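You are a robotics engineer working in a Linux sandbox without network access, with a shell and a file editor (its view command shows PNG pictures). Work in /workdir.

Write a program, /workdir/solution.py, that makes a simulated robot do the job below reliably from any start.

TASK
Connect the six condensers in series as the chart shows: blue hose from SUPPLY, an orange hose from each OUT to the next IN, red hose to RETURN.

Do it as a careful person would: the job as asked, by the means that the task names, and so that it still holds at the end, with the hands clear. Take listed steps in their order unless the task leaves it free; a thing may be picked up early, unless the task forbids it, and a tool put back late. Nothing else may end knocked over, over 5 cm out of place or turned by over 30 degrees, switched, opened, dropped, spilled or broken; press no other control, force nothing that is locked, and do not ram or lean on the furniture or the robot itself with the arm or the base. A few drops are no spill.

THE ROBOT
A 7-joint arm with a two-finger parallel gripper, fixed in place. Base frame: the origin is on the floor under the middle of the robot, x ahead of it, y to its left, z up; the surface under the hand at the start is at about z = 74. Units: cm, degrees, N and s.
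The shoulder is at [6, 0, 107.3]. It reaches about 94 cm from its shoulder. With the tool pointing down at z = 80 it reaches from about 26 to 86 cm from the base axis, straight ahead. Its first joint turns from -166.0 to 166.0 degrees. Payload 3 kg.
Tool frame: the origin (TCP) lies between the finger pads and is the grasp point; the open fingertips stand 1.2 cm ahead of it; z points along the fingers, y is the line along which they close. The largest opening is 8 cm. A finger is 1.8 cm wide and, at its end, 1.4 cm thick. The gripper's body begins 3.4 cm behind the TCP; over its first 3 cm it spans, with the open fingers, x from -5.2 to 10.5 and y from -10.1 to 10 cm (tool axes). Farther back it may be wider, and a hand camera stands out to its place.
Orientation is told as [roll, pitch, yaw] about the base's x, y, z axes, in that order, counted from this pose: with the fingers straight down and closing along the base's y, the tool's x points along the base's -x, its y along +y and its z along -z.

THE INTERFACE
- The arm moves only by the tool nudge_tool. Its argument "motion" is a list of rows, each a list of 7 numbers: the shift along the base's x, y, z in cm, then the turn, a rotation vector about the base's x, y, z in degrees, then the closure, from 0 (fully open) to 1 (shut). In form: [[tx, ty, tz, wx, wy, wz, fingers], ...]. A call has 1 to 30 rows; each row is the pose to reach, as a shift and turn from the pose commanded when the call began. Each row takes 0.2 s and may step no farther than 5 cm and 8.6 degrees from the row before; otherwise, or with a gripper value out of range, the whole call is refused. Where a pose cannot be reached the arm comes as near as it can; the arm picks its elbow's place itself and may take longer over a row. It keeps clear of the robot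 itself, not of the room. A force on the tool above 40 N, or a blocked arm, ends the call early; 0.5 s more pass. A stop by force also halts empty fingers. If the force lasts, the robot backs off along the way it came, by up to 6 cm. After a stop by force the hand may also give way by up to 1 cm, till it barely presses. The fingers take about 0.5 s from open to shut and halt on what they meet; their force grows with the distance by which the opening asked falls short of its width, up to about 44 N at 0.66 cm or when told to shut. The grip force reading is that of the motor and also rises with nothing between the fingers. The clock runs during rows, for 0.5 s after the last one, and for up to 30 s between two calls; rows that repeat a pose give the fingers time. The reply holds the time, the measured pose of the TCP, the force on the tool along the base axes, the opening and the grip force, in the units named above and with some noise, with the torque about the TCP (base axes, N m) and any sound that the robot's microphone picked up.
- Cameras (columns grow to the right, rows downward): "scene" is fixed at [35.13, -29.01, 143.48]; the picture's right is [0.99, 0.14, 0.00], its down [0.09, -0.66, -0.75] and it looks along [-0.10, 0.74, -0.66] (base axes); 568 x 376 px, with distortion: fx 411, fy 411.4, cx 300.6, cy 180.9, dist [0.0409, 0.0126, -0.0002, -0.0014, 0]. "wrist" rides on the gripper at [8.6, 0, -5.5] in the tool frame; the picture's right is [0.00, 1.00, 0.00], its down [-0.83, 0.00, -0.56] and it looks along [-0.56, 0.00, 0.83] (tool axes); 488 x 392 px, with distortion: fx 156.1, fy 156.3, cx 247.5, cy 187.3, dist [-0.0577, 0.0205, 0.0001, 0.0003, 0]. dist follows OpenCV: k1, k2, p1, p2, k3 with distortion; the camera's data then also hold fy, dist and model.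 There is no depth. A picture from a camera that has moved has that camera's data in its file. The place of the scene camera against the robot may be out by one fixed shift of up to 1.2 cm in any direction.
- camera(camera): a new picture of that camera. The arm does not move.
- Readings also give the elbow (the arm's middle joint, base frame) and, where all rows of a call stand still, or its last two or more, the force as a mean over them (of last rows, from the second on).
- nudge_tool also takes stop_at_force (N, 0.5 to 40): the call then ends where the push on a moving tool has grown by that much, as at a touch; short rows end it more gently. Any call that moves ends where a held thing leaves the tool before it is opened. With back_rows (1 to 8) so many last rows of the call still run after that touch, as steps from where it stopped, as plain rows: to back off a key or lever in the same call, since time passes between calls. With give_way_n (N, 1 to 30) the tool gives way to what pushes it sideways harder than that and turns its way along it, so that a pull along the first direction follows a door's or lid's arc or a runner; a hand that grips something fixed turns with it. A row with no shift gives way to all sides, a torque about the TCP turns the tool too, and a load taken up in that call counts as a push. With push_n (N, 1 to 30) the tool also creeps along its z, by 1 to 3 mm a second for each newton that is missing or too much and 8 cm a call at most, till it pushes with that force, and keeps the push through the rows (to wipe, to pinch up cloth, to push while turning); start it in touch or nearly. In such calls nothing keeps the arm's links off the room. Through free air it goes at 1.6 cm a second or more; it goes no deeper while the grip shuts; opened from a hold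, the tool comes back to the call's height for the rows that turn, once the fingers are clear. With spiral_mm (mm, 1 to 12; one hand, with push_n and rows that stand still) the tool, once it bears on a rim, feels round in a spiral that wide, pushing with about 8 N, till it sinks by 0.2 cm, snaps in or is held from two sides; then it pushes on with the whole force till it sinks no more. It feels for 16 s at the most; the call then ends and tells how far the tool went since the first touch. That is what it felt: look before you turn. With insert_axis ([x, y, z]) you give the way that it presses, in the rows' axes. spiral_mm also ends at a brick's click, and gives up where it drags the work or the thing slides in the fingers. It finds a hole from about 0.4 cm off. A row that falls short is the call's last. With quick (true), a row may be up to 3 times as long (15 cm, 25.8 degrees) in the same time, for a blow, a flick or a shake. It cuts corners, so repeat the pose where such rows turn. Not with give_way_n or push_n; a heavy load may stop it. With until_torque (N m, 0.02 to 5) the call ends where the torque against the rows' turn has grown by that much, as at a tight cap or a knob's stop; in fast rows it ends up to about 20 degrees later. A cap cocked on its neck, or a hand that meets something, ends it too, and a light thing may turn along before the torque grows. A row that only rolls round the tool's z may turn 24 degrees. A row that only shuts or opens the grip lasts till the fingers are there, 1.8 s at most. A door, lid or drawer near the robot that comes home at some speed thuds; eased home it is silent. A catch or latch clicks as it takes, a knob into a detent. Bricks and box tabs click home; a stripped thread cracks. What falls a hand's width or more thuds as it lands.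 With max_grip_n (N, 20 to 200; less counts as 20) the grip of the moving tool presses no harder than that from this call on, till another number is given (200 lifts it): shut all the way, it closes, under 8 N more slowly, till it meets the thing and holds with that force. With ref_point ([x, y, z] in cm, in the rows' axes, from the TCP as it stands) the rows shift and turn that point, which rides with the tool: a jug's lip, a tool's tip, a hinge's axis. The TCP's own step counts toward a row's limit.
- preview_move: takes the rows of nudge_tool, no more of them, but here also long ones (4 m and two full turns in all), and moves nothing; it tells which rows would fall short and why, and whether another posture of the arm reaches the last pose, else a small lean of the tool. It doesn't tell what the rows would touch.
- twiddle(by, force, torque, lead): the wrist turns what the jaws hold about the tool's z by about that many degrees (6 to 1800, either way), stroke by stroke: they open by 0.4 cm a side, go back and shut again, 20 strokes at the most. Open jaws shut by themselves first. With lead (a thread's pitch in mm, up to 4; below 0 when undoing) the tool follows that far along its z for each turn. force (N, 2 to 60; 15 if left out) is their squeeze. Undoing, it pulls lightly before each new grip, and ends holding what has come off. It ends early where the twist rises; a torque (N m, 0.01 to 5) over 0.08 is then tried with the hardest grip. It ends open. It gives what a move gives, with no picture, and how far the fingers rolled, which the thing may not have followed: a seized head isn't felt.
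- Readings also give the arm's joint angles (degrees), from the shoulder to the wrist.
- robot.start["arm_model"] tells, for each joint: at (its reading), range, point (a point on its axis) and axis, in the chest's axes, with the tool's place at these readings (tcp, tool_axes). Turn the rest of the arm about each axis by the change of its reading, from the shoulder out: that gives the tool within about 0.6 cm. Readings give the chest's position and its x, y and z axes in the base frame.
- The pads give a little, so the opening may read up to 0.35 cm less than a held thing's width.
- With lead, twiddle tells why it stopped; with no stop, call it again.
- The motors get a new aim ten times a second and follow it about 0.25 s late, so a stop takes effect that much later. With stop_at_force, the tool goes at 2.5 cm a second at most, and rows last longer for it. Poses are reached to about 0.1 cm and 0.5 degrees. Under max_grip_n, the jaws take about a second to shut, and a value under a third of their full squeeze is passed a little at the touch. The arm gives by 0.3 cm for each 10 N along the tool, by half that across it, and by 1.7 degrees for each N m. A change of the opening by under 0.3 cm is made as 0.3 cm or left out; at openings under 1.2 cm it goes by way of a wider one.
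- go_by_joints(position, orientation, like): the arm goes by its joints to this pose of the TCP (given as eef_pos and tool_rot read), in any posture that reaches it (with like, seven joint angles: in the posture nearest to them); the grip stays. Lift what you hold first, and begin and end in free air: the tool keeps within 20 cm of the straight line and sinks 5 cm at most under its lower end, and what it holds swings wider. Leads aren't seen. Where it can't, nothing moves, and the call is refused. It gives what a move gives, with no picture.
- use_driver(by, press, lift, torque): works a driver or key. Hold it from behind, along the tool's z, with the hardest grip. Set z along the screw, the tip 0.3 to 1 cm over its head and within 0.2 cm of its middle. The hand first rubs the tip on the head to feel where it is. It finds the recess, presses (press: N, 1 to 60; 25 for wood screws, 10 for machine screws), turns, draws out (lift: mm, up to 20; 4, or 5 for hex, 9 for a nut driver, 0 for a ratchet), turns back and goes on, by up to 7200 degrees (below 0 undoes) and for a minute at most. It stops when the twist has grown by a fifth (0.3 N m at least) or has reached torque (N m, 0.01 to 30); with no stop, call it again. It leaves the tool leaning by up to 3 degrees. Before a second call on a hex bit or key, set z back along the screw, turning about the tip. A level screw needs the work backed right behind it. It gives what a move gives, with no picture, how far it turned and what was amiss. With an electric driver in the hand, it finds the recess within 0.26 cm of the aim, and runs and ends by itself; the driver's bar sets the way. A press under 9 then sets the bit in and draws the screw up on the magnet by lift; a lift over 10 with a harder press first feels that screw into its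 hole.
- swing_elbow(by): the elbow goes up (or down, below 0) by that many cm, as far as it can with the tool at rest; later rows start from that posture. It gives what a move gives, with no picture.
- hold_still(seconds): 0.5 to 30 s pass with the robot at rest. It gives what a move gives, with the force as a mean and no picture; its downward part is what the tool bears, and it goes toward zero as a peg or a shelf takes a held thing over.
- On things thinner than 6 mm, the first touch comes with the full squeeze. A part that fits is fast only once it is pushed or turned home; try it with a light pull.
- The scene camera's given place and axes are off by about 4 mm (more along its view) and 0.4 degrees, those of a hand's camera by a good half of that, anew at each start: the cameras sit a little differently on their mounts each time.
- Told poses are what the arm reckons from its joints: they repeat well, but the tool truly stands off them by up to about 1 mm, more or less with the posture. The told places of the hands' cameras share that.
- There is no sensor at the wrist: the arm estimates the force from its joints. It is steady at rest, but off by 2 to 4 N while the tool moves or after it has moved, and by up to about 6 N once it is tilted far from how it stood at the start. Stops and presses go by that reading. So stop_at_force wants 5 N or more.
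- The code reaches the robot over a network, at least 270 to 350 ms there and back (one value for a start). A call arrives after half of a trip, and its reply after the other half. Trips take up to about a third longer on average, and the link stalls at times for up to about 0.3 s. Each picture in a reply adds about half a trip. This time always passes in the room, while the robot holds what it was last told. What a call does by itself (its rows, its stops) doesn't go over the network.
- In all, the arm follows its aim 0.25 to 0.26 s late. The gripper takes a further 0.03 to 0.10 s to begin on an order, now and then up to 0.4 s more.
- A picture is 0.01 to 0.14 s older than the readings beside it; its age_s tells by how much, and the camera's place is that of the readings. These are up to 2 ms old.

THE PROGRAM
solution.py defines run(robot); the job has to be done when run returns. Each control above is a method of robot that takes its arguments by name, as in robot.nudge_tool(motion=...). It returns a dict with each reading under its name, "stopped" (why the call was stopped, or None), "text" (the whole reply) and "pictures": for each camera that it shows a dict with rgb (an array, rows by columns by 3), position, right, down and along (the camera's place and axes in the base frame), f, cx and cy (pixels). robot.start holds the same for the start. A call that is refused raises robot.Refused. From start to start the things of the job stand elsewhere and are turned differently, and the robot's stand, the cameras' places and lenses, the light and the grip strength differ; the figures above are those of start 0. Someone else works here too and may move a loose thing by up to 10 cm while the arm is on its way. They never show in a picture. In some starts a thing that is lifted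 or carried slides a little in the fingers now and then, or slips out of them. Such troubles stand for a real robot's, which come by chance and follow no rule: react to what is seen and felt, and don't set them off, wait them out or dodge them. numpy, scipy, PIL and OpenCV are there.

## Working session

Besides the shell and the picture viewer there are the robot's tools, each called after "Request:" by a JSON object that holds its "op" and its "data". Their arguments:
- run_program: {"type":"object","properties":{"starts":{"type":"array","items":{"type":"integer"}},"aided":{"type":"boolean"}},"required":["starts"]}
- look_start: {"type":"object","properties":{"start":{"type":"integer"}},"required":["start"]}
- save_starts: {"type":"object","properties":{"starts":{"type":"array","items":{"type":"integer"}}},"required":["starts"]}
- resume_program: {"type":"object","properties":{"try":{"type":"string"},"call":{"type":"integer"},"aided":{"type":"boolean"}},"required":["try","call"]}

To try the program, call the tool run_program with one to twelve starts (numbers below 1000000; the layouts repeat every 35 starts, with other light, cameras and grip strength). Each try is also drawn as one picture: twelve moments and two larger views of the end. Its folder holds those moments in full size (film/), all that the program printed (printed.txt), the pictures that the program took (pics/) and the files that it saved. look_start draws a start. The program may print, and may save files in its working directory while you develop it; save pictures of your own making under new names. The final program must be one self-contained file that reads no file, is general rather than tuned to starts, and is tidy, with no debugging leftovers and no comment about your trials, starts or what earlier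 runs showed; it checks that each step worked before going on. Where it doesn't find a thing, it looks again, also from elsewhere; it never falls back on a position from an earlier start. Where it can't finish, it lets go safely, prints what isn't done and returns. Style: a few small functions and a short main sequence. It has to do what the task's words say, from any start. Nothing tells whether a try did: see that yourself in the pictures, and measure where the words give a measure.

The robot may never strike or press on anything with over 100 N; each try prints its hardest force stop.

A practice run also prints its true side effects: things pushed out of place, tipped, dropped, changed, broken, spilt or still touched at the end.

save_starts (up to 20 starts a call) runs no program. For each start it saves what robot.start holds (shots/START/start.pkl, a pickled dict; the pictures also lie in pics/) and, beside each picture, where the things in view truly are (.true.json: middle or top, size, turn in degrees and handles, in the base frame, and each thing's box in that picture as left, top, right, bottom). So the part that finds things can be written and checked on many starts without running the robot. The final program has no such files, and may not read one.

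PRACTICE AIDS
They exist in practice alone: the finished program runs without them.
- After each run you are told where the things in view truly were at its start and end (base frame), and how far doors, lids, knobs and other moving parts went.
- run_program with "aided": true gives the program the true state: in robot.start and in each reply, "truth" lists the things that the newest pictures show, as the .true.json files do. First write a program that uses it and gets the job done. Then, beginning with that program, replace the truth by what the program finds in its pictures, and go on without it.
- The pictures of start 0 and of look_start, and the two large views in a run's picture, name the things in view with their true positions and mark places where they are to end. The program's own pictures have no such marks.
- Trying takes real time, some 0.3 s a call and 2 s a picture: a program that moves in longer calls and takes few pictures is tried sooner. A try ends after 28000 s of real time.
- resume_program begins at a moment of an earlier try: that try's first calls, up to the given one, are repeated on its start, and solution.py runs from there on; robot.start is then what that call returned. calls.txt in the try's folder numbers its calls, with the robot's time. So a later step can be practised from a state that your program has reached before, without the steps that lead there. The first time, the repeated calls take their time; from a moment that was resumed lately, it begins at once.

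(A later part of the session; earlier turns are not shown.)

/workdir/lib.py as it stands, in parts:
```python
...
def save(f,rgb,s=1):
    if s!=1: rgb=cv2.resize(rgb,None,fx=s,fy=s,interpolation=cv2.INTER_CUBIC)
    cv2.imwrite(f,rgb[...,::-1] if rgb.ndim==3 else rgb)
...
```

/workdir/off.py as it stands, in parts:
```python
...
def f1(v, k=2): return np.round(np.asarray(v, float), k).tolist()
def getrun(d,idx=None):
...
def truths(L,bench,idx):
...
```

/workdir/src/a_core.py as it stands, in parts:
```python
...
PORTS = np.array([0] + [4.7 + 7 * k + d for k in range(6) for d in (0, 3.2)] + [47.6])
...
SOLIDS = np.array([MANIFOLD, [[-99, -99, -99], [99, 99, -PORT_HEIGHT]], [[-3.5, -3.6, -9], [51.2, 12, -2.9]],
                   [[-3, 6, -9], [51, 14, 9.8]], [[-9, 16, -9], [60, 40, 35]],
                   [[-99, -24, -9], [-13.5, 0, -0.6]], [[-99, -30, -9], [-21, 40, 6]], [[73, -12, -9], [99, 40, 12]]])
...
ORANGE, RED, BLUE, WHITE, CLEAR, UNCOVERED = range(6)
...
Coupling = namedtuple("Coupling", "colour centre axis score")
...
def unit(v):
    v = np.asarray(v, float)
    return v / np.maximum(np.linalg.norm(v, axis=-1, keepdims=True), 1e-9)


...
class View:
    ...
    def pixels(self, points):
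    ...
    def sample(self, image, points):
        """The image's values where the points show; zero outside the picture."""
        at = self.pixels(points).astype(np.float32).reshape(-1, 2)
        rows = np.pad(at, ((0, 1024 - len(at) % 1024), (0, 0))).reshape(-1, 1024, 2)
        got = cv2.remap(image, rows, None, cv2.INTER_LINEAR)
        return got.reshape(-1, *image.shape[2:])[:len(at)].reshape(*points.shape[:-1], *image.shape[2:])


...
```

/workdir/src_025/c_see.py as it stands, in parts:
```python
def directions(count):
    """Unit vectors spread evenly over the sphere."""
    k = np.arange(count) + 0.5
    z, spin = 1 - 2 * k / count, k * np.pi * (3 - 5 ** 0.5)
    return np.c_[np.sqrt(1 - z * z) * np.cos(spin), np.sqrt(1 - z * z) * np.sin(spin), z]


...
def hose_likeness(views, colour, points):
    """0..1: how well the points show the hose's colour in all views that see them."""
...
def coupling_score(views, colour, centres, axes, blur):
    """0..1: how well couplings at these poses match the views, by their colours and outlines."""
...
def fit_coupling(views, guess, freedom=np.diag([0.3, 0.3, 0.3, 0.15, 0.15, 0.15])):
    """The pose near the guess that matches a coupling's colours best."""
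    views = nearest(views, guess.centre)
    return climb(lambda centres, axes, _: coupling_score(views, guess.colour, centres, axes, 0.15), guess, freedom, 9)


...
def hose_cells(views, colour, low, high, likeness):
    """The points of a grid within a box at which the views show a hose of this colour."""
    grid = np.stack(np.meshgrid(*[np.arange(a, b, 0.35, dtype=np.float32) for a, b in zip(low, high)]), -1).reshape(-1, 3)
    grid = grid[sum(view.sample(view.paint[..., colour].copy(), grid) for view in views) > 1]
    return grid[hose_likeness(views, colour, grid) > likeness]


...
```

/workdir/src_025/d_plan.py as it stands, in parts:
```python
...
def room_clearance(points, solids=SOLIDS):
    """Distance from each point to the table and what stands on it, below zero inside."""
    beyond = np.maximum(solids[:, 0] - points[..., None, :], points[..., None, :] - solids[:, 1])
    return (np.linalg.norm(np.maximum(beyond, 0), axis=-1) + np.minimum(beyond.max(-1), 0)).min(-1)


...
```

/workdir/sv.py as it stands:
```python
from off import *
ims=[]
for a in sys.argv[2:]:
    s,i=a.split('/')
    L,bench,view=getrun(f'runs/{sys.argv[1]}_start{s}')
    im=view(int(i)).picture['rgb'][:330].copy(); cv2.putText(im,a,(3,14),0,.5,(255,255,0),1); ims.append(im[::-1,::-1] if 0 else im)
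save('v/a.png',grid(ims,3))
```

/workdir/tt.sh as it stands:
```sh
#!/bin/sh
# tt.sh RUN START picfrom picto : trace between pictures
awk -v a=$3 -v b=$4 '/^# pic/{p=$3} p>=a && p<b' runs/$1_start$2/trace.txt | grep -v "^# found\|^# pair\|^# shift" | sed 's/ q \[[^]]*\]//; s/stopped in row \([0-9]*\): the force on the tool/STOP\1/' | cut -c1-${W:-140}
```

View /workdir/v/a.png

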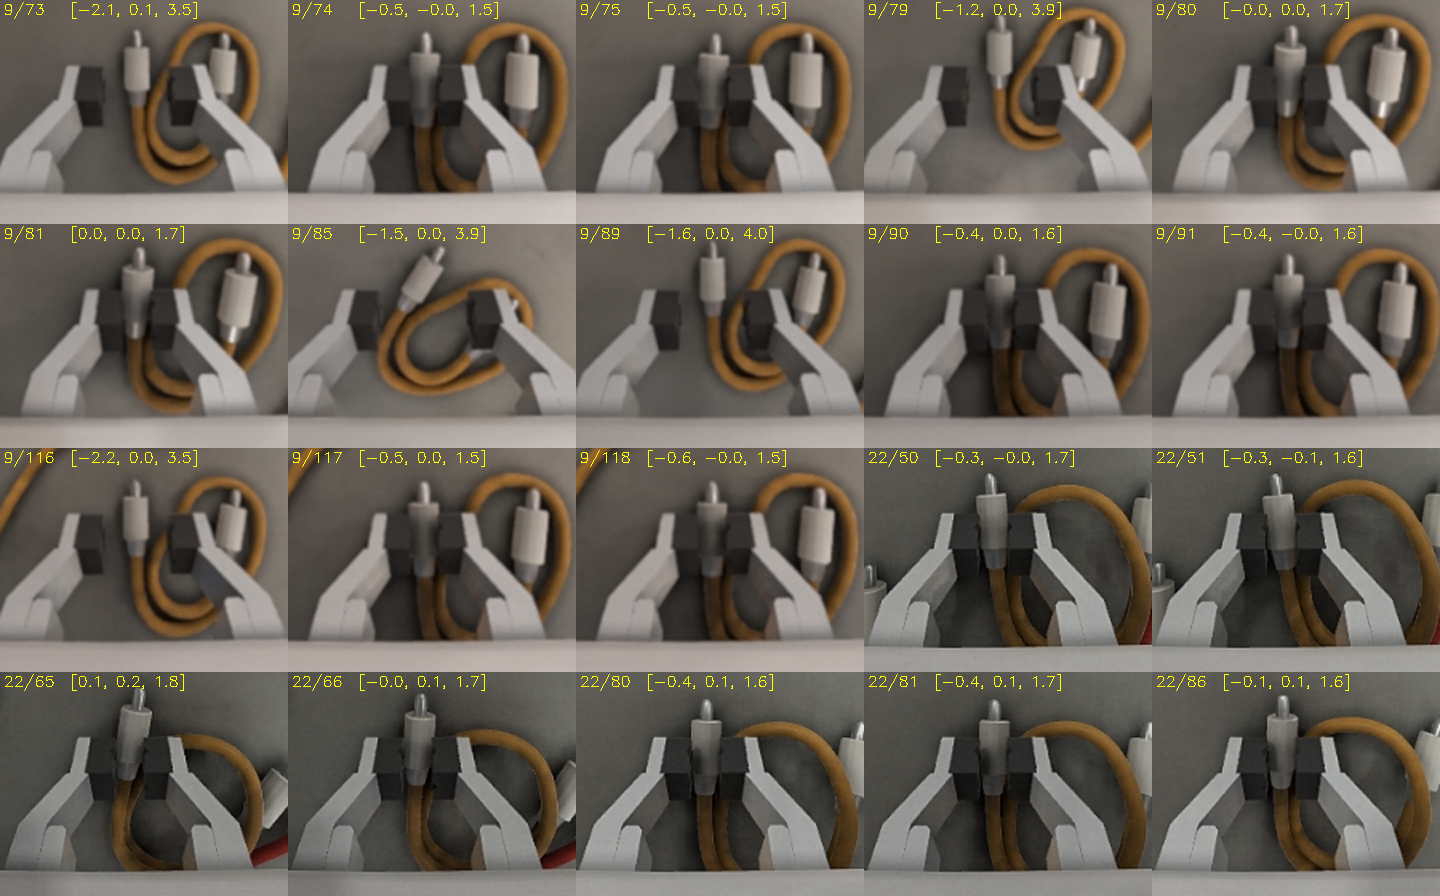

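```bash
cd /workdir && python3 sv.py 025 0/68 0/69 0/70 0/71 0/72 0/73 0/74 0/75 0/76 0/77 0/78 0/79 0/80 0/81 0/82 && W=150 ./tt.sh 025 0 68 84 | grep -v "^t .*g 1.[23].* 0  $"
```

```text
# pic 68 wall 1355
# in hand [-0.09, -0.08, 1.2] [0.77, 0.0, 0.63] -> [-0.09, -0.09, 1.18] 49.17 1.1
t 657.7 [18.79, -0.97, 3.6] e 0.12 0.1 F [-4, -1, 0] g 1.16 44  
t 659.1 [18.69, -1.03, 3.21] e 0.07 0.1 F [-5, 0, 0] g 1.16 44  
t 662.1 [18.72, -1.03, 2.44] e 0.34 0.3 F [-5, 0, 8] g 1.16 44  
# poke [0.0, 0.0, 0.0] [-0.03, -0.02, -0.27]
t 664.6 [18.7, -1.04, 2.12] e 0.72 0.5 F [-4, -1, 19] g 1.16 44  
t 666.8 [18.7, -1.04, 1.79] e 0.94 0.8 F [-2, -1, 27] g 1.16 43 snap 
t 668.0 [18.7, -1.02, 1.82] e 0.18 0.3 F [-4, 1, 6] g 1.16 44  
t 669.9 [18.73, -1.02, 1.89] e 0.08 0.3 F [-3, 1, 4] g 1.94 0  
t 671.3 [19.18, -0.97, 2.06] e 0.23 0.6 F [-4, 0, 2] g 2.96 0  
t 672.8 [19.18, -0.97, 2.07] e 0.01 0.1 F [-4, 0, 2] g 2.96 0  
t 675.0 [20.33, -8.8, 3.27] e 0.05 0.1 F [-4, -1, 2] g 2.94 0  
# pic 69 wall 1414
# pic 70 wall 1417
# pic 71 wall 1421
# pic 72 wall 1424
# pic 73 wall 1429
# pic 74 wall 1453
# pic 75 wall 1457
# pic 76 wall 1460
# pic 77 wall 1463
# pic 78 wall 1467
# EV unplug
t 724.7 [24.82, -13.02, 12.95] e 0.04 0.1 F [-2, -1, 0] g 2.64 0  
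t 726.5 [18.64, -12.99, 12.06] e 0.09 0.4 F [-4, 0, 1] g 2.64 0  
t 728.3 [18.71, -7.34, 1.71] e 0.07 0.3 F [-5, 0, 1] g 2.64 0  
t 731.5 [18.71, -2.1, 1.77] e 0.03 0.1 F [-3, -2, 1] g 2.64 0  
t 733.2 [18.63, -1.48, 1.88] e 0.62 0.1 F [-2, -6, 3] g 2.64 0  STOP3 changed by as much as was asked; the commanded pose now lies on the row's line, 
t 735.4 [18.66, -1.55, 1.92] e 0.08 0.2 F [-2, -1, 3] g 3.62 0  
t 737.6 [18.72, -9.23, 1.78] e 0.35 0.9 F [-5, -1, 0] g 3.64 0  
# pic 79 wall 1527
# pic 80 wall 1531
# pic 81 wall 1534
# pic 82 wall 1537
# pic 83 wall 1540
# EV unplug
t 763.2 [26.77, -13.0, 13.06] e 0.04 0.1 F [-2, -1, 0] g 2.64 0  
t 765.0 [18.71, -12.94, 11.99] e 0.06 0.4 F [-3, 0, 2] g 2.64 0  
t 766.7 [18.73, -7.4, 1.69] e 0.14 0.1 F [-3, -1, 1] g 2.64 0  
t 769.9 [18.66, -2.04, 1.81] e 0.08 0.3 F [-4, -2, 0] g 2.64 0  
t 771.3 [18.57, -1.32, 1.84] e 0.47 0.7 F [-2, -13, 4] g 2.62 0  
t 773.0 [18.51, -1.12, 1.91] e 0.87 0.6 F [-2, -7, 4] g 2.62 0  STOP4 changed by as much as was asked; the commanded pose now lies on the row's line, 
t 775.1 [18.53, -1.07, 1.9] e 0.05 0.8 F [-5, -5, 5] g 1.2 17  
t 776.6 [18.55, -1.08, 1.92] e 0.03 0.5 F [-6, -3, 5] g 1.16 44  
t 781.0 [18.71, -0.99, 10.77] e 0.23 0.4 F [-5, -1, 1] g 1.16 44 pop 
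t 783.5 [18.69, -14.01, 11.97] e 0.04 0.1 F [-4, -1, 0] g 1.16 44  
t 787.7 [-0.03, -13.29, 3.14] e 0.05 0.3 F [1, 0, -1] g 1.16 44  
t 791.2 [0.01, -16.4, -2.8] e 0.09 0.1 F [1, 1, 0] g 1.16 44  
t 792.9 [0.03, -16.4, -2.8] e 0.01 0.0 F [1, 0, 0] g 2.44 0  
t 795.1 [0.03, -16.3, 5.2] e 0.09 0.0 F [1, 1, -2] g 2.44 0  
```

View /workdir/v/a.png

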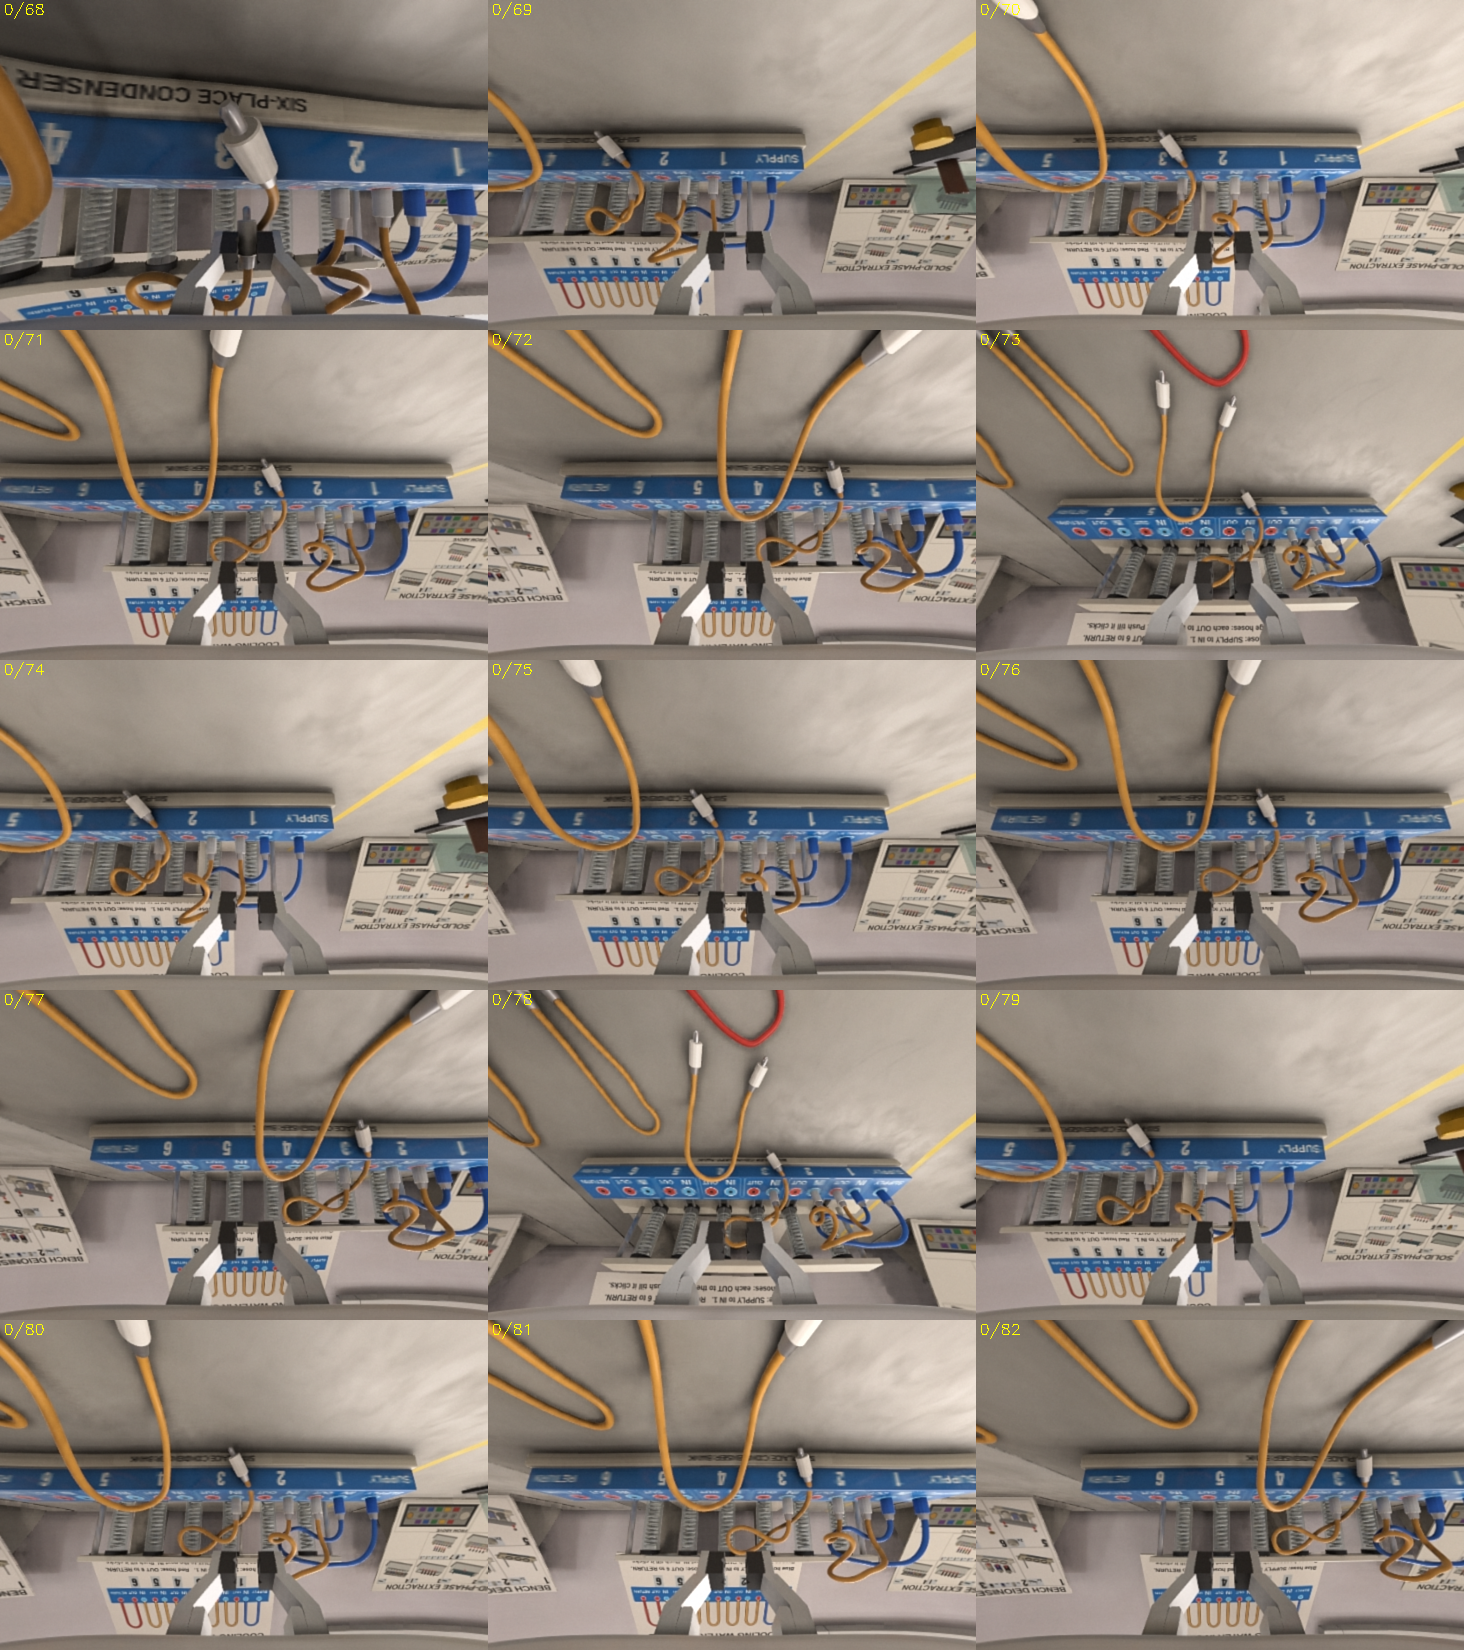

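```bash
cd /workdir && cat off.py; awk '/^# pic/{p=$3} p>=73 && p<84' runs/025_start0/trace.txt | grep "^# found\|^# cand" | cut -c1-140; echo; for s in 0 1 4 9 10 11 12 13 20 22 55 57; do grep -h "^# candidate" runs/025_start$s/trace.txt | grep False | sed "s/^/$s /"; done | cut -c1-120 | head -40
```

```text
import sys,pickle,glob,os,time
from lib import load,save,grid
for f in sorted(glob.glob('src/[a-y]_*.py')): exec(open(f).read())
def trace(*a): pass
def keep(*a): pass
def note(*a): pass
def f1(v, k=2): return np.round(np.asarray(v, float), k).tolist()
def getrun(d,idx=None):
    L=pickle.load(open(d+'/log.pkl','rb'))
    fs=sorted(glob.glob(d+'/pics/*wrist.png'),key=lambda f:int(os.path.basename(f).split('_')[0]))
    fs=fs[-len(L):] if len(fs)>len(L) else fs
    bench=Bench(L[-1]['origin'],L[-1]['yaw']); mount=L[-1]['mount']
    def view(i):
        b0=Bench(L[i]['origin'],L[i]['yaw'])
        v=View(load(fs[i]),bench,mount)
        v.hide_hand(bench.from_base(b0.to_base(L[i]['at'])),bench.axes.T@b0.axes@L[i]['frame'],L[i]['gap']) if hasattr(v,'hide_hand') else None
        return v
    return L,bench,view
def truths(L,bench,idx):
    out=[]
    for i in idx:
        col=None
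        for t in L[i]['truth'] or []:
            if t['name']!='hose coupling': col=t['name'].split()[0]; continue
            c=bench.from_base(t['centre']); h=np.radians(t['yaw']-90); ti=np.radians(t['tilt'])
            d=np.array([np.cos(h)*np.sin(ti),np.sin(h)*np.sin(ti),np.cos(ti)])@bench.axes
            out=[o for o in out if np.linalg.norm(o[1]-c)>.5]+[(col,c,d)]
    return out
# found 0 [18.4, -0.8, 1.4] [-0.1, -0.5, -0.9] 0.51
# found 0 [7.6, 0.4, 1.1] [-0.1, 0.1, -1.0] 0.46
# found 0 [8.0, -0.6, 1.2] [0.1, -0.4, -0.9] 0.46
# found 0 [11.6, 0.2, 1.1] [-0.1, -0.0, -1.0] 0.57
# found 0 [32.2, -10.9, -2.1] [0.5, -0.4, -0.8] 0.42
# found 0 [11.6, 0.3, 1.2] [-0.1, 0.1, -1.0] 0.56
# found 0 [11.7, -0.0, 1.2] [-0.0, -0.1, -1.0] 0.57
# found 0 [18.4, -0.9, 1.4] [-0.1, -0.6, -0.8] 0.5
# found 0 [8.2, -0.6, 1.2] [0.2, -0.4, -0.9] 0.43
# found 0 [31.7, -8.8, -2.5] [0.3, 0.6, -0.7] 0.42
# found 0 [30.0, -10.3, -2.6] [-0.3, -0.2, -0.9] 0.43
# found 0 [6.8, -0.3, 4.4] [-0.2, -0.0, -1.0] 0.45
# found 0 [32.5, -8.2, -1.0] [0.7, 0.6, -0.4] 0.47
# found 0 [7.8, -1.5, 4.2] [0.1, -0.5, -0.9] 0.43
# found 0 [11.6, 0.2, 1.1] [-0.1, 0.1, -1.0] 0.53
# found 0 [29.9, -10.4, -2.5] [-0.3, -0.2, -0.9] 0.42
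# found 0 [21.5, -1.8, 6.6] [-0.6, -0.8, -0.0] 0.56
# found 0 [27.9, -6.1, 4.4] [-0.4, -0.6, 0.7] 0.46
# found 0 [28.5, -8.0, 4.7] [-0.4, -0.5, 0.7] 0.48
# found 0 [29.4, -13.6, 0.3] [-0.5, -0.3, 0.8] 0.45
# found 0 [29.3, -13.1, 0.2] [-0.5, -0.4, 0.8] 0.43
# found 0 [32.0, -11.5, -1.6] [0.4, 0.2, 0.9] 0.44
# found 0 [32.5, -8.1, -1.0] [0.7, 0.6, -0.4] 0.47
# found 0 [11.8, -0.6, 1.4] [0.0, -0.4, -0.9] 0.45
# found 0 [7.7, 0.3, 1.0] [-0.0, 0.1, -1.0] 0.46
# found 0 [18.6, -0.7, 1.4] [-0.0, -0.5, -0.9] 0.5
# found 0 [31.4, -8.7, -2.7] [0.2, 0.6, -0.8] 0.43
# found 0 [18.6, 0.3, 1.1] [-0.0, 0.0, -1.0] 0.48
# found 0 [11.6, 0.3, 1.1] [-0.1, 0.1, -1.0] 0.48
# found 0 [18.6, 0.2, 1.2] [-0.1, 0.1, -1.0] 0.48
# found 0 [7.7, 0.4, 1.3] [-0.1, 0.2, -1.0] 0.45
# found 0 [10.0, -0.7, 3.4] [0.9, -0.5, -0.2] 0.42
# found 0 [20.5, 1.4, 6.6] [-0.6, -0.8, -0.0] 0.54
# found 0 [10.0, -0.9, 3.4] [0.8, -0.5, -0.1] 0.42
# found 0 [29.5, -13.3, 1.5] [-0.5, -0.7, 0.4] 0.45
# found 0 [29.8, -12.8, -0.0] [-0.4, -0.4, 0.8] 0.43
# found 0 [10.8, 1.5, 5.0] [-0.7, 0.7, -0.2] 0.42
# found 0 [32.1, -11.6, -1.6] [0.4, 0.1, 0.9] 0.42
# found 0 [21.9, -1.4, 6.6] [-0.5, -0.8, -0.1] 0.53
# found 0 [32.3, -8.5, -0.8] [0.7, 0.6, -0.4] 0.46
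# found 0 [7.7, 0.2, 1.1] [-0.1, 0.1, -1.0] 0.49
# found 0 [11.7, -0.1, 1.2] [-0.0, -0.1, -1.0] 0.52
# found 0 [18.7, -0.5, 1.4] [0.0, -0.4, -0.9] 0.49
# found 0 [11.6, 0.2, 1.2] [-0.1, 0.0, -1.0] 0.5
# found 0 [31.1, -8.6, -2.7] [0.1, 0.6, -0.8] 0.43
# found 0 [18.6, 0.2, 1.2] [-0.0, -0.0, -1.0] 0.5
# found 0 [7.8, 0.0, 1.1] [0.0, -0.1, -1.0] 0.5
# found 0 [11.7, -0.4, 1.3] [0.0, -0.3, -0.9] 0.49
# found 0 [18.6, 0.2, 1.2] [-0.1, 0.1, -1.0] 0.49
# found 0 [18.7, -0.0, 1.2] [-0.0, -0.1, -1.0] 0.53
# found 0 [32.8, -8.1, -1.1] [0.8, 0.5, -0.4] 0.48
# found 0 [9.9, -1.3, 3.6] [0.8, -0.6, -0.2] 0.42
# found 0 [21.8, 0.3, 6.7] [-0.7, -0.8, -0.1] 0.55
# found 0 [26.6, -4.9, 3.5] [0.2, 0.0, 1.0] 0.44
# found 0 [12.8, -0.9, 6.6] [0.6, -0.6, 0.6] 0.43
# found 0 [19.7, -2.8, 6.5] [-0.6, -0.8, 0.3] 0.45
# found 0 [19.7, -2.8, 6.5] [-0.6, -0.8, 0.3] 0.45
# found 0 [29.7, -12.3, 0.9] [-0.4, -0.8, 0.5] 0.47
# found 0 [31.7, -12.8, -0.2] [0.3, -0.8, 0.6] 0.42
# found 0 [30.3, -12.8, -0.3] [-0.2, -0.3, 0.9] 0.43
# found 0 [10.8, 1.6, 5.0] [-0.7, 0.7, -0.1] 0.43
# found 0 [13.3, -1.7, 6.5] [0.7, -0.5, 0.5] 0.42
# found 0 [10.8, 1.6, 5.0] [-0.7, 0.7, -0.1] 0.42
```

```bash
cd /workdir && cat > t24.py <<'E'
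from off import *
L,bench,view=getrun('runs/025_start0')
views=[view(k) for k in range(69,74)]
T=[t for t in truths(L,bench,range(69,74)) if abs(t[1][0]-18)<5]; print(T)
c=[t for t in T if t[1][1]<-2][0]
for sg in (1,-1):
    e=fit_coupling(views,Coupling(ORANGE,c[1],sg*c[2],0)); print(f1(e.centre),f1(e.axis),e.score)
    for off in (-1.2,-2.2,-3.2,-1.45): print(off,hose_likeness(views,ORANGE,(e.centre+off*e.axis)[None]),end=' ')
    print(hose_likeness(views,WHITE,e.centre[None]))
for v in views:
    print(f1(v.sample(v.paint,e.centre[None])), f1(v.sample(v.rgb,e.centre[None])))
E
python3 t24.py
```

```text
[('orange', array([18.81453683, -4.80118526, -2.42972434]), array([ 0.28268385, -0.69976881,  0.65605903])), ('orange', array([1.84744974e+01, 1.38301319e-02, 9.70275659e-01]), array([ 0.00272929, -0.01723768,  0.9998477 ])), ('orange', array([ 22.15398169, -16.03364305,  -4.12972434]), array([-0.3859665 , -0.90915242, -0.15643447]))]
[18.87, -4.81, -2.06] [-0.52, 0.24, 0.82] 0.6105465854645316
-1.2 [0.08] -2.2 [0.08] -3.2 [0.08] -1.45 [0.08] [1.]
[18.92, -4.91, -2.08] [0.5, -0.39, -0.78] 0.8062465284629438
-1.2 [0.08] -2.2 [0.16605081] -3.2 [0.10062491] -1.45 [0.08] [1.]
[[0.0, 0.0, 0.0, 1.0, 1.0, 1.0]] [[158.21, 146.87, 136.51]]
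[[0.0, 0.0, 0.0, 1.0, 1.0, 1.0]] [[191.18, 177.96, 166.15]]
[[0.0, 0.0, 0.0, 1.0, 1.0, 1.0]] [[189.59, 175.73, 163.63]]
[[0.0, 0.0, 0.0, 1.0, 1.0, 1.0]] [[200.12, 186.15, 173.29]]
[[0.0, 0.0, 0.0, 1.0, 1.0, 1.0]] [[190.92, 176.99, 164.43]]
```

```bash
cd /workdir && cat > t25.py <<'E'
from off import *
L,bench,view=getrun('runs/025_start0')
for lo in (69,74,79):
    views=[view(k) for k in range(lo,lo+5)]
    e=fit_coupling(views,Coupling(ORANGE,np.array([18.92, -4.91, -2.08]),unit([0.5, -0.39, -0.78]),0))
    u=PORTS[5]
    cells=hose_cells(views,ORANGE,[u-12,-12,-4.7],[u+13,6,7],.4)
    d=np.linalg.norm(cells-(e.centre-2.2*e.axis),axis=1); print(len(cells),f1(cells[np.argsort(d)[:4]]-(e.centre-2.2*e.axis)))
    for name,tests in (('old',((-1.0,True),(.75,False))),('half',((-.5,True),(.75,False))),('none',((.75,False),))):
        t=time.time()
        ways=directions(120)[::-1][:40]
        ends, axes = np.repeat(cells, len(ways), 0), np.tile(ways.astype(np.float32), (len(cells), 1))
        for offset, wanted in tests:
            keep = (hose_likeness(views, ORANGE, ends + offset * axes) > 0.35) == wanted
            ends, axes = ends[keep], axes[keep]
        centres = ends + 2.2 * axes
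        keep = (room_clearance(centres, SOLIDS[:3]) > 0.2) & (hose_likeness(views, WHITE, centres) > 0.35)
        centres, axes = centres[keep], axes[keep]
        score = coupling_score(views, ORANGE, centres, axes, 0.28)
        near=np.linalg.norm(centres-e.centre,axis=1)<1
        print(name,len(centres),near.sum(),f1(score[near].max(initial=0)),(score>score[near].max(initial=0)).sum(),round(time.time()-t,1))
v=view(71); p=v.pixels(e.centre[None])[0].astype(int)
im=v.picture['rgb'][p[1]-30:p[1]+50,p[0]-40:p[0]+40]; pa=(v.paint[p[1]-30:p[1]+50,p[0]-40:p[0]+40,[0,0,0]]*255).astype(np.uint8)
save('v/a.png',cv2.resize(np.hstack([im,pa]),None,fx=5,fy=5,interpolation=cv2.INTER_NEAREST))
E
python3 t25.py
```

```text
1468 [[-0.64, 0.99, 1.08], [-0.64, 1.34, 1.08], [-0.64, 0.99, 1.43], [-0.64, 1.34, 1.43]]
old 4398 0 0.0 4398 0.4
half 11064 0 0.0 11064 0.9
none 22028 0 0.0 22028 1.6
1393 [[-0.61, 0.97, 1.1], [-0.61, 1.32, 1.1], [-0.61, 0.97, 1.45], [-0.61, 1.32, 1.45]]
old 4725 0 0.0 4725 0.4
half 11608 0 0.0 11608 0.8
none 23566 0 0.0 23566 1.6
1334 [[-0.07, 0.21, 0.08], [-0.42, 0.91, 1.13], [-0.42, 1.26, 1.13], [-0.42, 1.26, 1.48]]
old 4526 0 0.0 4526 0.4
half 10984 0 0.0 10984 0.8
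none 23939 5 0.67 0 1.5
```

View /workdir/v/a.png

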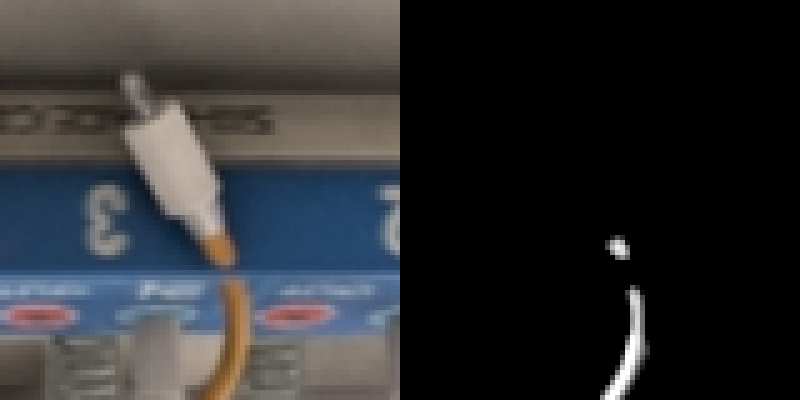

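```bash
cd /workdir && cat > t25.py <<'E'
from off import *
L,bench,view=getrun('runs/025_start0')
for lo in (69,74,79):
    views=[view(k) for k in range(lo,lo+5)]
    e=fit_coupling(views,Coupling(ORANGE,np.array([18.92, -4.91, -2.08]),unit([0.5, -0.39, -0.78]),0))
    u=PORTS[5]
    for th in (.25,.15):
        t=time.time()
        cells=hose_cells(views,ORANGE,[u-12,-6,-2.5],[u+13,-1.5,2],th)
        ways=directions(120)[::-1][:40]
        ends, axes = np.repeat(cells, len(ways), 0), np.tile(ways.astype(np.float32), (len(cells), 1))
        centres = ends + 2.2 * axes
        keep = (room_clearance(centres, SOLIDS[:3]) > 0.2) & (hose_likeness(views, WHITE, centres) > 0.35)
        centres, axes = centres[keep], axes[keep]
        score = coupling_score(views, ORANGE, centres, axes, 0.28)
        near=np.linalg.norm(centres-e.centre,axis=1)<1
        print(th,len(cells),len(centres),near.sum(),f1(score[near].max(initial=0)),(score>score[near].max(initial=0)).sum(),round(time.time()-t,1))
E
python3 t25.py; python3 sv.py 025 12/44 12/45 12/46 12/47 12/48 12/49 12/50 12/55 12/56; W=150 ./tt.sh 025 12 44 58 | grep -v "^t .*g 1.[23].* 0  $"
```

```text
0.25 168 694 23 0.78 0 0.1
0.15 561 2545 40 0.78 0 0.2
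0.25 139 599 23 0.79 0 0.1
0.15 530 2201 41 0.79 0 0.2
0.25 125 513 10 0.74 0 0.1
0.15 518 2059 15 0.74 0 0.2
# pic 44 wall 1034
# in hand [-0.37, 0.18, 1.4] [0.74, 0.0, 0.67] -> [-0.47, 0.2, 1.37] 47.93 1.1
t 439.0 [12.81, -0.9, 3.59] e 0.09 0.3 F [0, 2, 1] g 1.12 35  
t 440.5 [12.68, -1.0, 3.04] e 0.09 0.2 F [1, 2, 2] g 1.12 35  
t 443.6 [12.69, -0.84, 2.3] e 0.34 0.7 F [0, 1, 9] g 1.13 35  
# poke [0.0, 0.0, 0.0] [-0.04, 0.08, -0.27]
t 446.0 [12.69, -0.82, 2.02] e 0.76 1.2 F [-2, 0, 18] g 1.13 35  
t 448.3 [12.73, -0.77, 1.8] e 1.09 1.5 F [-1, 0, 26] g 1.15 35  
t 449.8 [12.73, -0.77, 1.82] e 0.17 0.7 F [1, 1, 6] g 1.15 35  
# EV regrip
t 451.7 [12.73, -0.77, 1.83] e 0.01 0.1 F [1, 2, 2] g 1.75 0  
t 453.4 [12.12, -0.41, 2.24] e 0.18 0.4 F [1, 3, 0] g 1.75 0  
t 454.6 [12.19, -0.4, 2.26] e 0.07 0.3 F [1, 4, 0] g 1.23 18  
t 456.2 [12.19, -0.4, 2.26] e 0.01 0.3 F [2, 6, 2] g 1.2 35  
t 459.2 [12.28, -0.39, 1.73] e 0.58 0.3 F [3, 1, 16] g 1.19 35 snap 
t 460.5 [12.27, -0.39, 1.73] e 0.15 0.2 F [3, 5, 6] g 1.19 35  
t 462.4 [12.28, -0.39, 1.73] e 0.01 0.0 F [1, 3, 1] g 1.99 1  
t 464.2 [11.81, -0.78, 1.6] e 0.22 0.3 F [0, 2, 1] g 1.99 0  
t 465.7 [12.03, -0.77, 1.58] e 0.22 0.6 F [3, 2, 2] g 1.22 19  
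t 467.6 [12.35, -0.55, 1.59] e 0.29 0.4 F [7, 3, -1] g 1.22 19  
t 469.4 [12.35, -0.55, 1.59] e 0.00 0.1 F [0, 2, 1] g 2.02 0  
t 471.3 [11.52, -0.57, 1.93] e 0.40 0.8 F [4, 3, 2] g 2.06 0  
t 472.8 [11.87, -0.56, 1.95] e 0.35 0.7 F [7, 4, 2] g 1.25 20  
t 474.6 [12.21, -0.42, 1.92] e 0.20 0.2 F [10, 5, 5] g 1.23 20  
t 476.5 [12.2, -0.43, 1.91] e 0.01 0.1 F [2, 2, 2] g 2.02 0  
t 478.4 [11.59, -0.65, 1.63] e 0.30 0.9 F [5, 4, 2] g 2.09 2  
t 480.0 [11.91, -0.64, 1.65] e 0.32 0.7 F [9, 4, 3] g 1.27 19  
t 481.8 [12.25, -0.48, 1.67] e 0.16 0.6 F [10, 5, 1] g 1.25 19  
t 484.1 [12.29, -0.46, 1.66] e 0.05 0.1 F [0, 2, 1] g 2.03 0  
t 486.0 [11.46, -0.67, 1.82] e 0.42 0.5 F [7, 4, 2] g 2.11 3  
t 488.3 [11.79, -0.7, 1.87] e 0.34 0.8 F [10, 5, 3] g 1.32 19  
t 490.2 [12.17, -0.45, 1.8] e 0.09 0.3 F [12, 6, 4] g 1.25 18  
t 492.1 [12.16, -0.45, 1.79] e 0.02 0.2 F [1, 2, 1] g 1.92 0  
t 493.5 [11.81, -0.18, 1.96] e 0.77 1.3 F [0, 1, 1] g 2.93 0  
t 495.0 [11.81, -0.19, 1.96] e 0.01 0.0 F [0, 1, 1] g 2.93 0  
t 497.1 [16.9, -6.18, 3.14] e 0.07 0.1 F [0, 1, 2] g 2.93 0  
t 498.7 [16.95, -13.02, 12.01] e 0.05 0.2 F [-1, 2, 2] g 1.43 0  
t 502.0 [-2.12, -13.02, 12.04] e 0.09 0.5 F [1, 2, 0] g 1.43 0  
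# EV J63>34
t 502.0 [-2.12, -13.02, 12.04] e 0.09 0.5 F [1, 2, 0] g 1.43 0  
t 504.4 [-2.35, -10.5, 7.47] e 0.15 0.3 F [1, 1, 1] g 1.43 0  
t 505.6 [-2.18, -10.49, 7.58] e 0.08 0.2 F [1, 1, 1] g 1.43 0  
# EV J63>40
t 505.6 [-2.18, -10.49, 7.58] e 0.08 0.2 F [1, 1, 1] g 1.43 0  
# pic 45 wall 1248
t 508.2 [6.22, -10.51, 7.44] e 0.11 0.3 F [0, 0, 0] g 1.43 0  
# pic 46 wall 1251
t 510.5 [14.45, -10.52, 7.56] e 0.06 0.2 F [0, 2, 1] g 1.43 0  
# pic 47 wall 1255
t 512.8 [22.82, -10.47, 7.5] e 0.04 0.3 F [0, 3, 0] g 1.43 0  
# pic 48 wall 1258
t 515.5 [15.76, -10.54, 12.94] e 0.09 0.3 F [0, -1, 1] g 1.43 0  
# pic 49 wall 1262
t 527.2 [15.73, -12.93, 12.97] e 0.08 0.2 F [1, 1, 0] g 1.43 0  
t 530.3 [-0.04, -13.03, 11.93] e 0.18 0.3 F [0, 1, 1] g 1.43 0  
# EV J63>37
t 530.3 [-0.04, -13.03, 11.93] e 0.18 0.3 F [0, 1, 1] g 1.43 0  
t 532.7 [-0.33, -10.49, 7.62] e 0.18 0.3 F [1, 2, 0] g 1.43 0  
t 534.0 [-0.24, -10.55, 7.49] e 0.06 0.5 F [1, 1, 0] g 1.43 0  
# pic 50 wall 1290
t 536.2 [8.12, -10.47, 7.43] e 0.08 0.3 F [0, 2, 0] g 1.43 0  
# pic 51 wall 1294
t 538.5 [16.48, -10.53, 7.53] e 0.04 0.3 F [1, 1, 0] g 1.43 0  
# pic 52 wall 1297
t 540.8 [24.81, -10.53, 7.52] e 0.04 0.3 F [1, 2, 1] g 1.43 0  
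# pic 53 wall 1301
t 543.4 [17.8, -10.45, 13.04] e 0.06 0.2 F [0, 1, -1] g 1.43 0  
# pic 54 wall 1304
# EV unplug
t 555.9 [17.8, -12.99, 12.92] e 0.12 0.2 F [1, 1, -1] g 2.63 0  
t 557.7 [11.68, -13.01, 12.01] e 0.02 0.5 F [0, 3, 0] g 2.63 0  
t 559.5 [11.68, -7.27, 1.74] e 0.03 0.4 F [1, 1, 1] g 2.63 0  
t 562.6 [11.8, -2.19, 1.92] e 0.23 0.4 F [0, -1, 5] g 2.63 0  
t 564.1 [11.73, -0.88, 1.9] e 0.15 0.1 F [2, -3, 8] g 2.63 0  
t 565.5 [11.7, -0.32, 1.87] e 0.12 0.1 F [1, -3, 10] g 2.63 0  
t 571.9 [12.03, -0.34, 1.94] e 0.34 0.8 F [7, -1, 10] g 1.34 19  
t 573.5 [11.9, -0.37, 1.93] e 0.13 0.3 F [5, -1, 10] g 1.2 35  
t 577.9 [11.56, -0.18, 10.48] e 0.60 0.5 F [1, 1, -1] g 1.19 35 pop 
# EV p3@@
t 579.0 [11.57, -0.18, 10.45] e 0.03 0.0 F [1, 1, -1] g 1.19 35  
t 581.2 [11.67, -14.08, 13.39] e 0.06 0.2 F [1, 2, 1] g 1.19 36  
t 582.2 [11.86, -12.16, 13.49] e 0.10 0.1 F [0, 1, 1] g 1.19 35  
t 585.7 [11.87, -2.17, 3.54] e 0.09 0.1 F [1, 3, 2] g 1.19 35  
t 587.4 [11.74, -0.1, 3.6] e 0.08 0.3 F [2, 2, 1] g 1.19 35  
# pic 55 wall 1427
# in hand [0.14, -0.0, 0.39] [0.7, 0.0, 0.71] -> [0.01, 0.23, 0.25] 43.88 1.1
t 589.1 [11.96, -0.0, 3.22] e 0.05 0.2 F [1, 2, 2] g 1.19 35  
t 590.6 [12.04, -0.07, 2.8] e 0.12 0.4 F [0, 2, 3] g 1.19 35  
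t 593.8 [12.01, -0.0, 2.47] e 0.86 0.6 F [-3, -2, 22] g 1.19 35  
# poke [0.0, 0.0, 0.0] [0.01, 0.01, 0.26]
t 595.5 [12.03, 0.01, 2.9] e 0.11 0.0 F [0, 3, 0] g 1.19 35  
t 597.0 [12.15, -0.22, 3.04] e 0.06 0.0 F [-1, 2, 1] g 1.19 35  
t 600.0 [12.04, -0.03, 2.48] e 0.64 0.9 F [-6, 4, 15] g 1.19 35  
# poke [0.19, -0.23, 0.0] [0.04, -0.02, -0.02]
t 601.5 [12.28, -0.2, 2.98] e 0.10 0.2 F [1, 3, 0] g 1.19 35  
t 603.2 [11.76, 0.18, 3.08] e 0.09 0.2 F [1, 3, 2] g 1.19 35  
t 606.4 [11.75, 0.25, 2.7] e 0.79 0.7 F [-2, -1, 23] g 1.19 35  
# poke [-0.19, 0.23, 0.0] [-0.25, 0.26, 0.19]
t 608.1 [11.84, 0.19, 3.14] e 0.10 0.2 F [1, 2, 1] g 1.19 35  
t 609.6 [12.12, 0.14, 3.24] e 0.06 0.2 F [1, 2, 2] g 1.19 34  
t 612.6 [11.97, 0.12, 2.51] e 0.41 0.4 F [-3, -1, 10] g 1.19 34  
# poke [0.11, 0.1, 0.0] [-0.03, 0.13, -0.22]
t 615.1 [11.98, 0.11, 2.43] e 1.01 0.6 F [-5, -4, 24] g 1.19 35  
t 616.9 [12.07, 0.08, 3.04] e 0.05 0.5 F [1, 3, 1] g 1.19 35  
t 618.4 [11.58, 0.45, 3.02] e 0.04 0.4 F [0, 3, 1] g 1.19 35  
t 621.5 [11.71, 0.45, 2.7] e 0.77 0.6 F [-2, 0, 17] g 1.19 35  
# poke [-0.39, 0.46, 0.0] [-0.29, 0.46, 0.16]
t 623.1 [11.69, 0.46, 3.3] e 0.10 0.3 F [0, 3, 1] g 1.19 34  
t 625.0 [12.39, -0.45, 3.21] e 0.03 0.3 F [0, 3, 0] g 1.19 35  
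t 628.1 [12.41, -0.5, 2.68] e 0.55 0.1 F [-1, 0, 13] g 1.19 35  
# poke [0.39, -0.46, 0.0] [0.4, -0.49, -0.05]
t 629.6 [12.42, -0.5, 3.22] e 0.04 0.5 F [1, 2, 0] g 1.19 35  
t 631.9 [11.41, 0.68, 3.17] e 0.04 0.2 F [1, 2, 1] g 1.19 35  
t 635.0 [11.45, 0.65, 2.68] e 0.57 0.4 F [-1, 0, 13] g 1.19 36  
# poke [-0.58, 0.69, 0.0] [-0.56, 0.66, -0.03]
t 636.5 [11.39, 0.66, 3.26] e 0.06 0.3 F [1, 4, 0] g 1.19 35  
t 637.8 [11.24, 0.92, 3.21] e 0.01 0.3 F [1, 3, 1] g 1.19 35  
t 640.9 [11.28, 0.95, 2.67] e 0.56 0.3 F [-1, 0, 15] g 1.19 35  
# poke [-0.77, 0.92, 0.0] [-0.72, 0.96, -0.04]
t 642.3 [11.27, 0.95, 3.18] e 0.05 0.4 F [1, 3, 1] g 1.19 35  
t 645.0 [12.6, -0.71, 3.2] e 0.02 0.4 F [0, 2, 0] g 1.19 34  
t 648.1 [12.54, -0.67, 2.67] e 0.57 0.4 F [-1, -1, 16] g 1.19 35  
# poke [0.58, -0.69, 0.0] [0.54, -0.66, -0.03]
t 649.6 [12.53, -0.68, 3.15] e 0.08 0.1 F [0, 2, 2] g 1.19 35  
t 651.2 [11.77, -0.19, 3.22] e 0.03 0.1 F [0, 1, 1] g 1.19 35  
t 654.3 [11.76, -0.2, 2.69] e 0.59 0.3 F [-1, 0, 13] g 1.19 35  
# poke [-0.23, -0.19, 0.0] [-0.25, -0.19, -0.01]
t 655.8 [11.78, -0.22, 3.22] e 0.02 0.1 F [1, 2, -1] g 1.19 35  
t 657.4 [11.79, -0.25, 5.0] e 0.04 0.0 F [0, 2, 0] g 1.19 35  
t 660.9 [9.3, -8.05, 3.52] e 0.06 0.1 F [0, 1, -1] g 1.19 35  
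# pic 56 wall 1674
t 664.1 [10.13, -9.04, 3.38] e 0.08 0.3 F [0, 1, 1] g 1.19 35  
t 667.8 [11.93, 0.08, 3.36] e 0.09 0.3 F [1, 3, 0] g 1.19 35  
# pic 57 wall 1696
# in hand [0.01, 0.23, 0.25] [0.69, -0.0, 0.72] -> [-0.22, 0.45, 0.1] 46.69 2.04
t 672.0 [11.98, -14.03, 12.08] e 0.10 0.1 F [0, 2, 1] g 1.19 35  
t 676.6 [49.17, -14.0, 2.37] e 0.10 0.2 F [-1, 1, 0] g 1.19 35  
t 680.2 [49.21, -16.59, -2.62] e 1.12 0.3 F [1, -1, 4] g 1.19 36  STOP7 changed by as much as was asked; the commanded pose now lies on the row's line
t 682.3 [49.27, -16.58, -2.53] e 0.11 0.5 F [1, -1, 4] g 2.38 0  
t 684.6 [49.19, -16.72, 5.21] e 0.30 0.7 F [0, -1, -2] g 2.39 0  
# EV J63>37
```

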